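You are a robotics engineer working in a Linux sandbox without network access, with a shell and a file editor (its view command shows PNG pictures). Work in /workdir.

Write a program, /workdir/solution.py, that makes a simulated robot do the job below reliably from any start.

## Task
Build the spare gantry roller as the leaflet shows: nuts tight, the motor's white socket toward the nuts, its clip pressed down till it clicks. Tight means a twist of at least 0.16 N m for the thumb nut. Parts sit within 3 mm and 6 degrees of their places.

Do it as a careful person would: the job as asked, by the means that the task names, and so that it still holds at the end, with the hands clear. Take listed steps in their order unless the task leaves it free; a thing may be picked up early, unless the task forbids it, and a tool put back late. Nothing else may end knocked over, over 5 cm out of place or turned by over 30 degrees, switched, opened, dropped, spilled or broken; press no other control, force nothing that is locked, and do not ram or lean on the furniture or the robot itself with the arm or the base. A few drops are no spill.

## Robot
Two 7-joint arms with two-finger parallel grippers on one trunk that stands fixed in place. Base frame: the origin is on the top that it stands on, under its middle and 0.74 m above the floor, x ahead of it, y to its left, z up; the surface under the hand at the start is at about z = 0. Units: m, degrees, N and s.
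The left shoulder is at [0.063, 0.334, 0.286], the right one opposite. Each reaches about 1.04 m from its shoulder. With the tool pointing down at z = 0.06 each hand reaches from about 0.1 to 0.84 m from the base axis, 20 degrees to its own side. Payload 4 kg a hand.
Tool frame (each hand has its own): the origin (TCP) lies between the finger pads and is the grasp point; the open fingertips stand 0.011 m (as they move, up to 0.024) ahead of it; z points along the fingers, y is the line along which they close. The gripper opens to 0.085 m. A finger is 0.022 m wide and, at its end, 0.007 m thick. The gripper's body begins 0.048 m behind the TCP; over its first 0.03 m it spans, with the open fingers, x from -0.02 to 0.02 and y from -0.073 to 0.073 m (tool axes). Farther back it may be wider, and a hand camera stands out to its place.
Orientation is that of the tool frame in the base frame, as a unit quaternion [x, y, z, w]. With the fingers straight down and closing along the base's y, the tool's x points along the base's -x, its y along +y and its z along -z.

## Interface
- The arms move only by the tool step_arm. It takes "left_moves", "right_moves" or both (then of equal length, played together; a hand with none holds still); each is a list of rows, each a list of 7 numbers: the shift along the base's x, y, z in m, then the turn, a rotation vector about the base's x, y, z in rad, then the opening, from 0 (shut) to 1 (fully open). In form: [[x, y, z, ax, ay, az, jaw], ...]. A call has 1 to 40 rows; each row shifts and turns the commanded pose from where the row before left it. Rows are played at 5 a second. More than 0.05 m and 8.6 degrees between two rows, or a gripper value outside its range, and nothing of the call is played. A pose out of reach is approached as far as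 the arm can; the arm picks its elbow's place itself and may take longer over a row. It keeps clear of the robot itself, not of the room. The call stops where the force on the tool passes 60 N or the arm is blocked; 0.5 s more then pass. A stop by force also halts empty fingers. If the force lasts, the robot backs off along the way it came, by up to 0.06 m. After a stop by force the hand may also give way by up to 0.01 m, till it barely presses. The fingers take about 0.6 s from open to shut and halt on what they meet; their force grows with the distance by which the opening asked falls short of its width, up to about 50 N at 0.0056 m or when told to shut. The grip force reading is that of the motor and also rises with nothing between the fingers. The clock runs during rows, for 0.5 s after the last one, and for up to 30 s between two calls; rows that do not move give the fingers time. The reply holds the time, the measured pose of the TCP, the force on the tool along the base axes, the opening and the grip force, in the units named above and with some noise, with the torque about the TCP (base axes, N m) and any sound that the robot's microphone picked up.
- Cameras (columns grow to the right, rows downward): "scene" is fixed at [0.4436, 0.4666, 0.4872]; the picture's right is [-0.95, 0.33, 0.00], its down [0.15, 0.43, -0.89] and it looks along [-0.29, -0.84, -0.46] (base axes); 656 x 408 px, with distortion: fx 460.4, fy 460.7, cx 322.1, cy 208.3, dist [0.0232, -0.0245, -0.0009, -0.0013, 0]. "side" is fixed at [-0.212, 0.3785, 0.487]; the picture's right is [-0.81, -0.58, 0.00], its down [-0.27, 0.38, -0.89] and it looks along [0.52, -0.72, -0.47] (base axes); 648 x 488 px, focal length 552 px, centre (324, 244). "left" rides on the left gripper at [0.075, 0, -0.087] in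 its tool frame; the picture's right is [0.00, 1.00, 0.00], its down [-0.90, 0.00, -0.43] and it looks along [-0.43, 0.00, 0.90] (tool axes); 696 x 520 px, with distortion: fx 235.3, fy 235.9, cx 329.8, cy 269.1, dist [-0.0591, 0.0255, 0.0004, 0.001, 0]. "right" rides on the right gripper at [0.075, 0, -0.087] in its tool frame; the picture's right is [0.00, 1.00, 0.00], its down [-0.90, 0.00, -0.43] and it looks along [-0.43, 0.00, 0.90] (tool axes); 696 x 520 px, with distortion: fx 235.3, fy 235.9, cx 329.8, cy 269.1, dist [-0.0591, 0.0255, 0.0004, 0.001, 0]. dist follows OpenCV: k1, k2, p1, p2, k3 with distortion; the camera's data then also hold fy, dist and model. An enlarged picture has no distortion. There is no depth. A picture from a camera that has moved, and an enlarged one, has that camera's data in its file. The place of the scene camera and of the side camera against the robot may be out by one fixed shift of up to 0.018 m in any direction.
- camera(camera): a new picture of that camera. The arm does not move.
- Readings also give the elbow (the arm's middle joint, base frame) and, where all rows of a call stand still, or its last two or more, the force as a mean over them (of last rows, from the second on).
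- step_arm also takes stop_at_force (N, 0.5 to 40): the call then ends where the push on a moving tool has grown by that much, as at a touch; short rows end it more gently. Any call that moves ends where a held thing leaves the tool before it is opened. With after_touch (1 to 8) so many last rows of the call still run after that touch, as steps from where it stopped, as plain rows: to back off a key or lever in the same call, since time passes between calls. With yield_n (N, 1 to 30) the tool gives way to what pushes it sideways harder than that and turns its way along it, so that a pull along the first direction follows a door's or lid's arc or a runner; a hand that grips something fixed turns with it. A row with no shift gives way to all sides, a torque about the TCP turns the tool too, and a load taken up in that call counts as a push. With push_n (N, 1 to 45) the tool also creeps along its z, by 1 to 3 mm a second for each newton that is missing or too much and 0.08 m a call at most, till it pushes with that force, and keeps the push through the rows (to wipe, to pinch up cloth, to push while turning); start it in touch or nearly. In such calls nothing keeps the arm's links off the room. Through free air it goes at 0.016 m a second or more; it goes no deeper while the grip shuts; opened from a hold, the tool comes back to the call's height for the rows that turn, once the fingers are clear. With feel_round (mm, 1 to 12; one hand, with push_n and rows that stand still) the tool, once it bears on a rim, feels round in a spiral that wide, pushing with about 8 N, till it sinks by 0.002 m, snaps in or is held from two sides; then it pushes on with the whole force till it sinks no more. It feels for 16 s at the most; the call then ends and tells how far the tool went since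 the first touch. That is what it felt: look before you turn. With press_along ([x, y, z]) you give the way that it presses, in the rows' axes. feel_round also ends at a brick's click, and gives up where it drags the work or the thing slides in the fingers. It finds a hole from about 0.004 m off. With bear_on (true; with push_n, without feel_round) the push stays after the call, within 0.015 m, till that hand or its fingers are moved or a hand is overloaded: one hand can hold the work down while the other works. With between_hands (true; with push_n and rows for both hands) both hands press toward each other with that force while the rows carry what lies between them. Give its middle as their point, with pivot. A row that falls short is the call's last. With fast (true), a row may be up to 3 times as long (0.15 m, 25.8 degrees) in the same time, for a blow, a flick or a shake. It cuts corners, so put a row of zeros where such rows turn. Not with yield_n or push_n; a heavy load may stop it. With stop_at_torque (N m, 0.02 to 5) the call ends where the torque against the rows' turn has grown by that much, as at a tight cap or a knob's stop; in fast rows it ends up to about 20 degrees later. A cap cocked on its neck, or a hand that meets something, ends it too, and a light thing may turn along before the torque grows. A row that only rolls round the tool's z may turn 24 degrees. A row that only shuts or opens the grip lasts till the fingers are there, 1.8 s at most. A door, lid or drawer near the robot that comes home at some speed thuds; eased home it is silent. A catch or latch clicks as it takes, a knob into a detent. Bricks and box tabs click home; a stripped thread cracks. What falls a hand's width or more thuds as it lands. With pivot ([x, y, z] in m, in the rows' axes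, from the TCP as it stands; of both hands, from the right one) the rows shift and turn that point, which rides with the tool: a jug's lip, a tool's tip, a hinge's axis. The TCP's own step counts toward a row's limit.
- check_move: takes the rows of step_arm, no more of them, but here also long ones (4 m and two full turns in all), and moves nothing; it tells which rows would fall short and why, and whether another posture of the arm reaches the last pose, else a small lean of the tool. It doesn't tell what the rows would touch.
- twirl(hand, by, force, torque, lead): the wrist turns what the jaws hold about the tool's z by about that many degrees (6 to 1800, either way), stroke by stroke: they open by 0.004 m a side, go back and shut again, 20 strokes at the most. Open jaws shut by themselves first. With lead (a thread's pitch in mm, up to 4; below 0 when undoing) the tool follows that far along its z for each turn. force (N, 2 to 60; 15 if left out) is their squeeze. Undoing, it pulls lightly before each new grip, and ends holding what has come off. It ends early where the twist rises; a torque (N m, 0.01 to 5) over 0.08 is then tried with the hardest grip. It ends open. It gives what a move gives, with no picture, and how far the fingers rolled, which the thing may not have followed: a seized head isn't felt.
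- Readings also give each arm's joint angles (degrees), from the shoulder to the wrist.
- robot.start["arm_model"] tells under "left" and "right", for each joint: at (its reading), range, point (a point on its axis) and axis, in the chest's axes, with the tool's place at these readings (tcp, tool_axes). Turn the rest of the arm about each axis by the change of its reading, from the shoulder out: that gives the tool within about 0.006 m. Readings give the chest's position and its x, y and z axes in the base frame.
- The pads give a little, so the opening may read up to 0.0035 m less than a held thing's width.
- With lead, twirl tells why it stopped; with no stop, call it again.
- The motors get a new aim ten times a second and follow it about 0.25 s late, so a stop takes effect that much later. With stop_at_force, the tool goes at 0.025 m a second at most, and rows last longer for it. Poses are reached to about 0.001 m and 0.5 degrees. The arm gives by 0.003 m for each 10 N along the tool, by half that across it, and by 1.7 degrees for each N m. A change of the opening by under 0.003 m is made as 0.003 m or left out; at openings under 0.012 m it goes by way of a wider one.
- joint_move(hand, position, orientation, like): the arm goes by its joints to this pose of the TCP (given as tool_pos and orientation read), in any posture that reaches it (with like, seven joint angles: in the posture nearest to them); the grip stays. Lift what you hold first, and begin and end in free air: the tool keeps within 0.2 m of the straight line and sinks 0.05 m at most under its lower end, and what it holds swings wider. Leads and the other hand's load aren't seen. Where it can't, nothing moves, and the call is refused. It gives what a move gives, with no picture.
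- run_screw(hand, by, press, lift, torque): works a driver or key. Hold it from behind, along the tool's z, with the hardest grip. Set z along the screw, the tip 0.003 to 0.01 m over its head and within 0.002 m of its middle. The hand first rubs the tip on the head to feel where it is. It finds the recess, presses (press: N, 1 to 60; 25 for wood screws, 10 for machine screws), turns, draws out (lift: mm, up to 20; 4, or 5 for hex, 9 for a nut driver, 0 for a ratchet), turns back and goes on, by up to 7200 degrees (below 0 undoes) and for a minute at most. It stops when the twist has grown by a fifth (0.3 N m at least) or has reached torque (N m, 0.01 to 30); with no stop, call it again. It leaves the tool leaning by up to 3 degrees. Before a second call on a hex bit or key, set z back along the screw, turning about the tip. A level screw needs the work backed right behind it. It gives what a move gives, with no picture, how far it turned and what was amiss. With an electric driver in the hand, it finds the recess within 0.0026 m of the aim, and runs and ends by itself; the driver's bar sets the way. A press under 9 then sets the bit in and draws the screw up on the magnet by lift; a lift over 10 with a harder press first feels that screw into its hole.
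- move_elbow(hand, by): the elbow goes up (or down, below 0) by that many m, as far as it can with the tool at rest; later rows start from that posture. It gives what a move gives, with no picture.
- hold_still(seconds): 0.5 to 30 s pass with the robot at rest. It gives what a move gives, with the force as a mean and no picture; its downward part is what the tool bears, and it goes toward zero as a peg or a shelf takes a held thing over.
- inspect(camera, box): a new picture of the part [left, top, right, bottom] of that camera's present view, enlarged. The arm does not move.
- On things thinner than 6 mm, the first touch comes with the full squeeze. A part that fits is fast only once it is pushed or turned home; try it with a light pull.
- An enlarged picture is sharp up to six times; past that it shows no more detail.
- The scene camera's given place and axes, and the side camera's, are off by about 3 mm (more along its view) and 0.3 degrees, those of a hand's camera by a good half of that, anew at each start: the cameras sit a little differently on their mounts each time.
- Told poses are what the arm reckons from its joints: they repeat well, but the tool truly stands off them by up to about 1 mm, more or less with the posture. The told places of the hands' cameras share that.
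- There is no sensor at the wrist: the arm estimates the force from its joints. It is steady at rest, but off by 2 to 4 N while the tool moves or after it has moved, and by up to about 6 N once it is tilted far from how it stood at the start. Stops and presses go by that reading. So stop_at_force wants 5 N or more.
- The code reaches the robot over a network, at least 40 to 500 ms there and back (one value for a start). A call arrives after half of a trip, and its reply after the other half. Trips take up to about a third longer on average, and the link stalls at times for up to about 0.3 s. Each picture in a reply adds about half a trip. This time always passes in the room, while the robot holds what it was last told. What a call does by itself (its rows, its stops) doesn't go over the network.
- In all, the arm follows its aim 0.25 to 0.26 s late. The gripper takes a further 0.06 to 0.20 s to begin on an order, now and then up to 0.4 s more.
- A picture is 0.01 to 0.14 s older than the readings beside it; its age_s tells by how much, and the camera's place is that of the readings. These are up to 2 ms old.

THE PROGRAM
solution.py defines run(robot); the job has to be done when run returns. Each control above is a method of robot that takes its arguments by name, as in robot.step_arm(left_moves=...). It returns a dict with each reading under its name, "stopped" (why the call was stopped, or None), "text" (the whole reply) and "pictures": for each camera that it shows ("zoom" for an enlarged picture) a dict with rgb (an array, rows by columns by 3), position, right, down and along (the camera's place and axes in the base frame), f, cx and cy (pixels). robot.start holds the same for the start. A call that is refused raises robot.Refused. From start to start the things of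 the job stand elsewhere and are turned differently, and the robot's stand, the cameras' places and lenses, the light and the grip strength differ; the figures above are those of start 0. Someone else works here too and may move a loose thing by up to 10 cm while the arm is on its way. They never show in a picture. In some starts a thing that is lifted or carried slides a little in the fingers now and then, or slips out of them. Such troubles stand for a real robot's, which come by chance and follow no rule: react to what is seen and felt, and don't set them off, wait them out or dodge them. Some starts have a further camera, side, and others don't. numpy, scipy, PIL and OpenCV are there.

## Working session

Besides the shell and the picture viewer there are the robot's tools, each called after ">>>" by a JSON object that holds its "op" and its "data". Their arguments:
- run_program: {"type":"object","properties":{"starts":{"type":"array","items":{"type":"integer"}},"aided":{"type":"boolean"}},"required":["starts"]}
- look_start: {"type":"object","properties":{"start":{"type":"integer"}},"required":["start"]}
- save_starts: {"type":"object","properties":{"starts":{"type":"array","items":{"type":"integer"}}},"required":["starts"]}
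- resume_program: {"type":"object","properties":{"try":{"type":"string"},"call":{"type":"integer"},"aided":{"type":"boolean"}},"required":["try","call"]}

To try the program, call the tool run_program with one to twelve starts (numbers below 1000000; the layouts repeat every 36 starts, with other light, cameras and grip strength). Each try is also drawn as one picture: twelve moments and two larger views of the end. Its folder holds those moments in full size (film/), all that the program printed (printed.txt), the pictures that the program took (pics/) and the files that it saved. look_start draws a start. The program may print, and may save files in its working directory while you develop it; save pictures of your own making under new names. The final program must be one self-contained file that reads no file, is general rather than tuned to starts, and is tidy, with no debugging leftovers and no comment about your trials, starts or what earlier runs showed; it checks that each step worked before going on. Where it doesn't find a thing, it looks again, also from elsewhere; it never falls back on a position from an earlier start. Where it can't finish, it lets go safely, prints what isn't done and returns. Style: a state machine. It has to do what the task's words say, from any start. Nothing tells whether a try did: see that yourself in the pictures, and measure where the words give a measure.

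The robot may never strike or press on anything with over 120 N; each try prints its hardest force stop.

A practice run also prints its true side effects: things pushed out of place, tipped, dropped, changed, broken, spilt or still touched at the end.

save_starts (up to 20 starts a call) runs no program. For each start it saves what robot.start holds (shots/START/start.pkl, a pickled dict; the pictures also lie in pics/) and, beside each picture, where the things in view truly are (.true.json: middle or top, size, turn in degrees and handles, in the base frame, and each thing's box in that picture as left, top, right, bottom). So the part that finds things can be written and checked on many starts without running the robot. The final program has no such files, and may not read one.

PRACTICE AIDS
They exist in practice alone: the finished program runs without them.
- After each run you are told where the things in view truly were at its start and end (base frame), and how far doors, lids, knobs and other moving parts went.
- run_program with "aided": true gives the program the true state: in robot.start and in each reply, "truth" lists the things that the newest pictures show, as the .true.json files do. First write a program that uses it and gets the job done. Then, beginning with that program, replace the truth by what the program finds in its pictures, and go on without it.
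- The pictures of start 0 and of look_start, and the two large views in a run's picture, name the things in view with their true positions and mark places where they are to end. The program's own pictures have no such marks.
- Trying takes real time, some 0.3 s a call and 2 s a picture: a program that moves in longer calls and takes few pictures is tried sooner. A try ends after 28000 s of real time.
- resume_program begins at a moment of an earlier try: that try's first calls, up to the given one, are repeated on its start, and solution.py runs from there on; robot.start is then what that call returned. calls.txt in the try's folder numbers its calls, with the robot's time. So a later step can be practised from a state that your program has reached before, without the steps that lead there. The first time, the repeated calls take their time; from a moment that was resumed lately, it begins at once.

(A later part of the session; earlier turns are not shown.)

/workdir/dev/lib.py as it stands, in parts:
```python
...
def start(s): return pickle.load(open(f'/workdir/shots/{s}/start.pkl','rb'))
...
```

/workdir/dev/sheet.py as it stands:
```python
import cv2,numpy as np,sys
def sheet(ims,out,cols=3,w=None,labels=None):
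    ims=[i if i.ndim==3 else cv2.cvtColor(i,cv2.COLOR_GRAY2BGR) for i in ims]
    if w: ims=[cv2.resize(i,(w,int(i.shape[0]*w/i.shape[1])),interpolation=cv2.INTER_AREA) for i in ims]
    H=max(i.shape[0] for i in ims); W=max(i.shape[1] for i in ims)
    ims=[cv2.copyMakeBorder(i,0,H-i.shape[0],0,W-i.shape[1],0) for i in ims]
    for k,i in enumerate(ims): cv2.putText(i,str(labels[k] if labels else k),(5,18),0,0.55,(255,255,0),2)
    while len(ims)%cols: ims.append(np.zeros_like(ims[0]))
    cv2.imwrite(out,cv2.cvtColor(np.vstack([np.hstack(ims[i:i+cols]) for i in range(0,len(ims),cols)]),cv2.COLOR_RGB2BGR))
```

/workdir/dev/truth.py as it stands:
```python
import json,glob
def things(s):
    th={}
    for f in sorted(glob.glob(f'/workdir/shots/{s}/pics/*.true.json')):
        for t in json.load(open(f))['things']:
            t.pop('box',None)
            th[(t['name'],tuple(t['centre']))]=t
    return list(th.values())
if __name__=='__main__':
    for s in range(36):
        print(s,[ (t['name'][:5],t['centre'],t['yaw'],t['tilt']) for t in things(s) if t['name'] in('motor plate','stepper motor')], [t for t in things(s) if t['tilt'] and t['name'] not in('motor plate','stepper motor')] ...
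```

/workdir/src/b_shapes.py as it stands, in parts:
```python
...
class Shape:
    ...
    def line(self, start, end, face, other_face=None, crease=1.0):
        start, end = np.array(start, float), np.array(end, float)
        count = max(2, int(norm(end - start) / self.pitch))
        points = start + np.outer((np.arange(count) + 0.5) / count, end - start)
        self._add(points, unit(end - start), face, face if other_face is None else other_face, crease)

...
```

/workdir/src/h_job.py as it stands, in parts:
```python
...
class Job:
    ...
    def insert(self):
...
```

```bash
cd /workdir
python dev/replay.py 009 41 60 78 99 117 139 159 160 85
```

```text
(no output)
```

View /workdir/view/a.png

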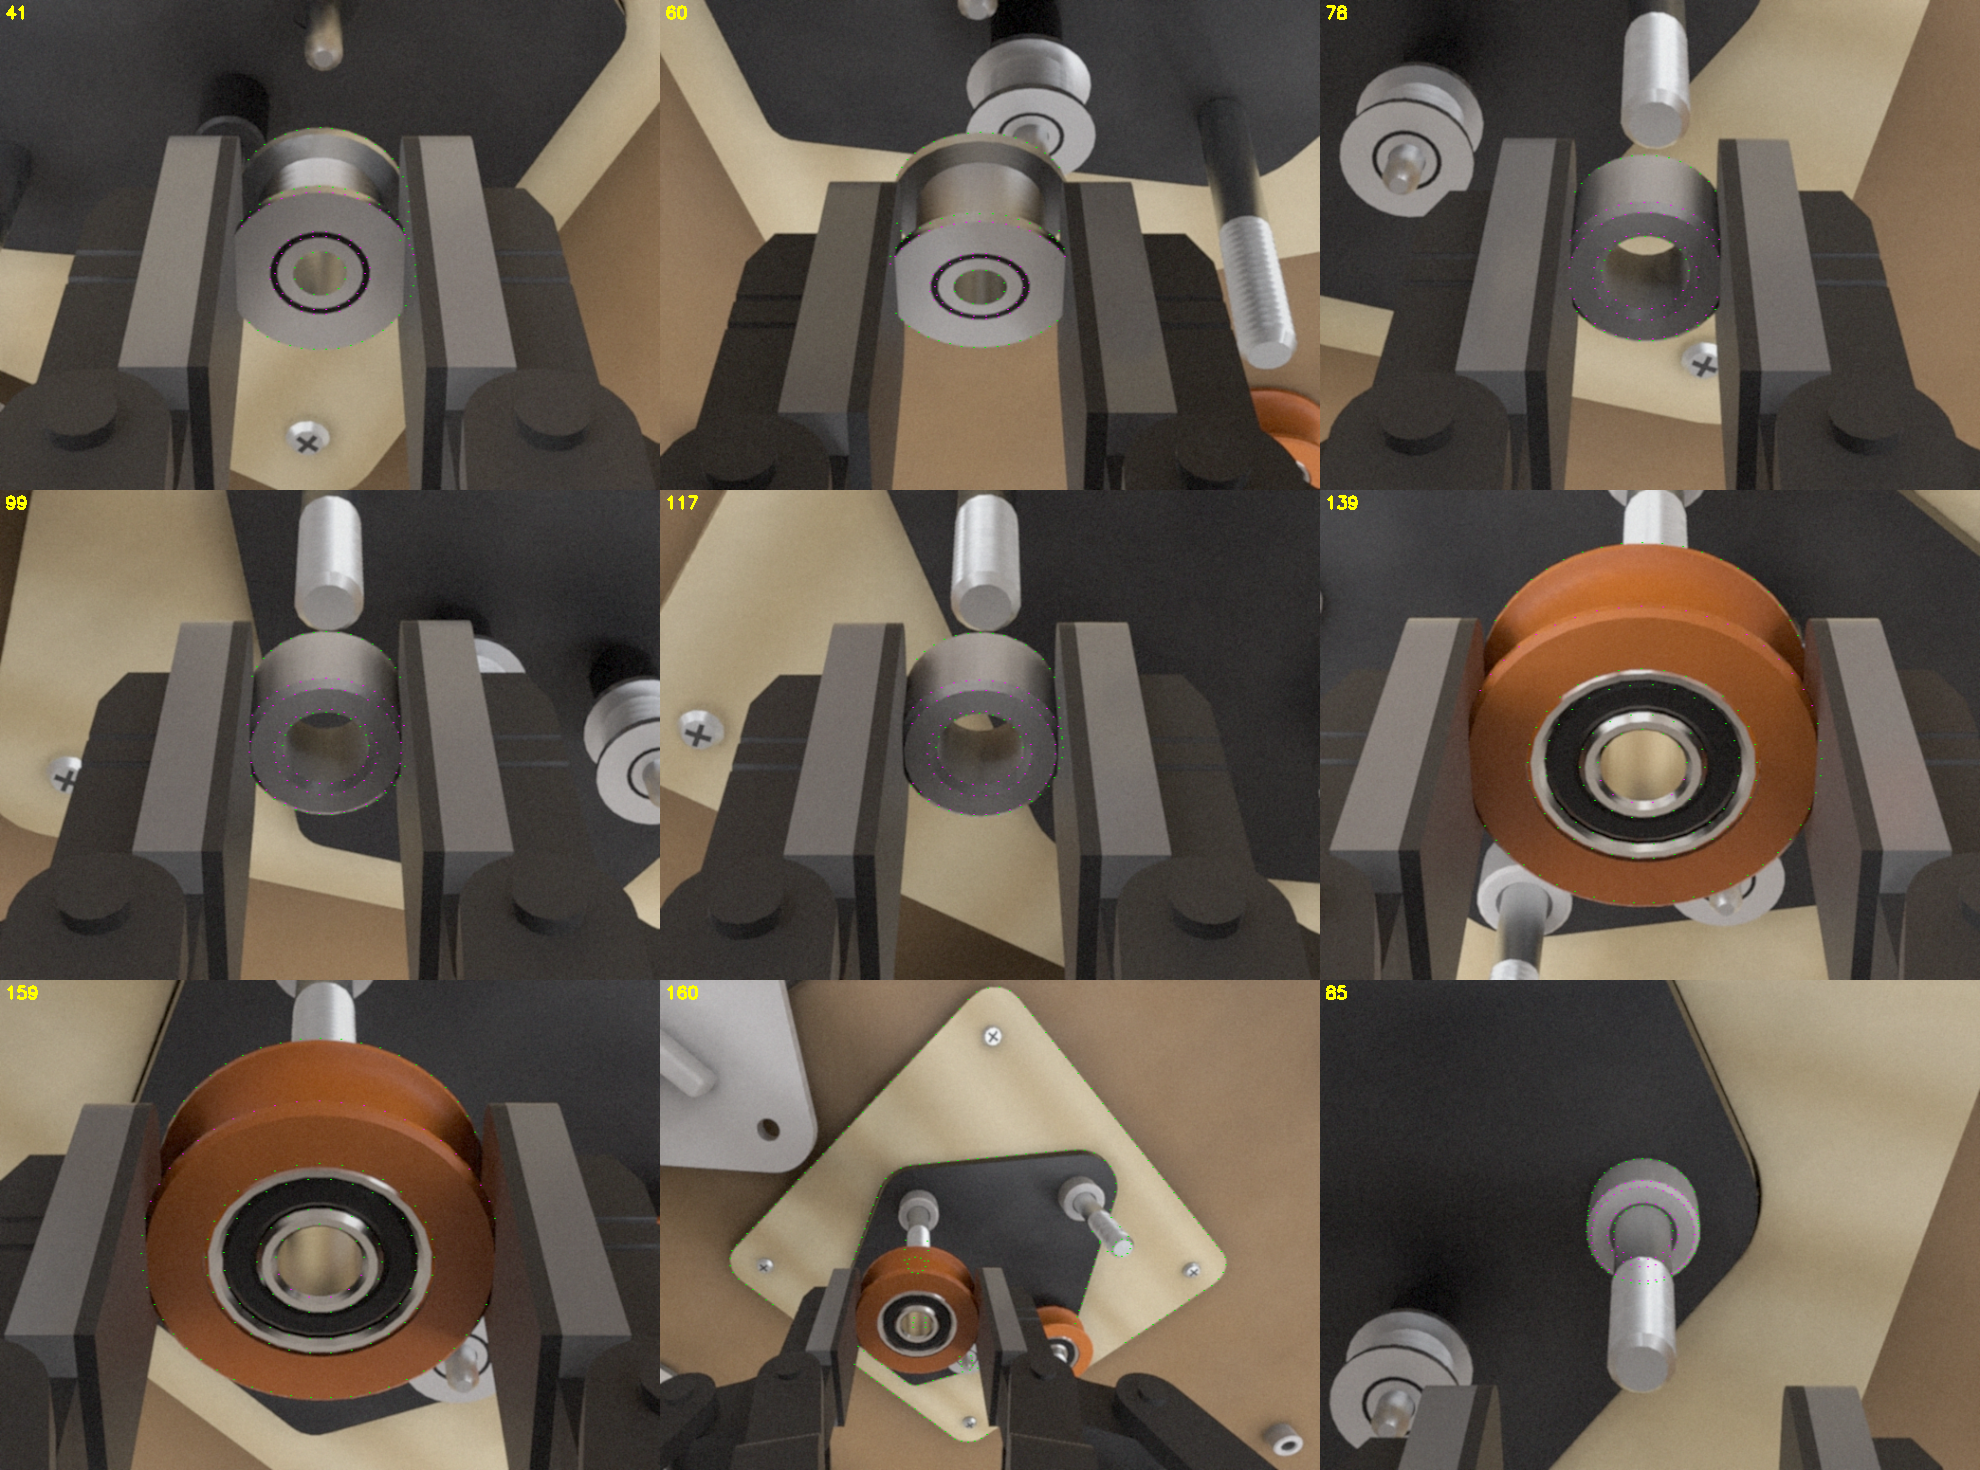

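```bash
cd /workdir && sed -n '1,4p;40,46p' runs/009_start15/calls.txt | cut -c1-200; ls runs/009_start15 runs/009_start15/pics | head -30; python - <<'E'
import sys; sys.path.insert(0,'dev')
from lib import *
s=start(0); print([k for k in s]); 
for n in range(36):
    t=things(n)
    if n==0: print(t[:2] if isinstance(t,list) else t)
E
```

```text
1 4.2 s joint_move
2 5.6 s hold_still
3 6.0 s inspect
4 9.7 s joint_move
40 99.5 s hold_still
41 99.8 s inspect
42 100.5 s inspect
43 102.8 s step_arm
44 106.7 s step_arm
45 108.1 s hold_still
46 110.0 s step_arm
runs/009_start15:
calls.txt
dump.pkl
film
film.png
log.txt
pics
printed.txt
solution.py

runs/009_start15/pics:
000_left.json
000_left.png
000_right.json
000_right.png
000_scene.json
000_scene.png
000_side.json
000_side.png
004_zoom.json
004_zoom.png
008_zoom.json
008_zoom.png
012_zoom.json
012_zoom.png
016_right.json
016_right.png
017_zoom.json
017_zoom.png
018_zoom.json
['stopped', 'text', 'time_s', 'left_tool_pos', 'left_orientation', 'left_force', 'left_wrist_torque', 'left_finger_gap', 'left_grasp_force', 'left_joint angles', 'left_elbow', 'right_tool_pos', 'right_orientation', 'right_force', 'right_wrist_torque', 'right_finger_gap', 'right_grasp_force', 'right_joint angles', 'right_elbow', 'chest position', 'chest axes', 'pictures', 'arm_model']
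[{'name': 'spacer', 'centre': [0.278, 0.045, 0.005], 'size': [0.016, 0.016, 0.01], 'yaw': -119.0, 'tilt': 0, 'foot_top_z': [0.0, 0.01]}, {'name': 'spacer', 'centre': [0.423, -0.154, 0.005], 'size': [0.016, 0.016, 0.01], 'yaw': 155.0, 'tilt': 0, 'foot_top_z': [0.0, 0.01]}]
```

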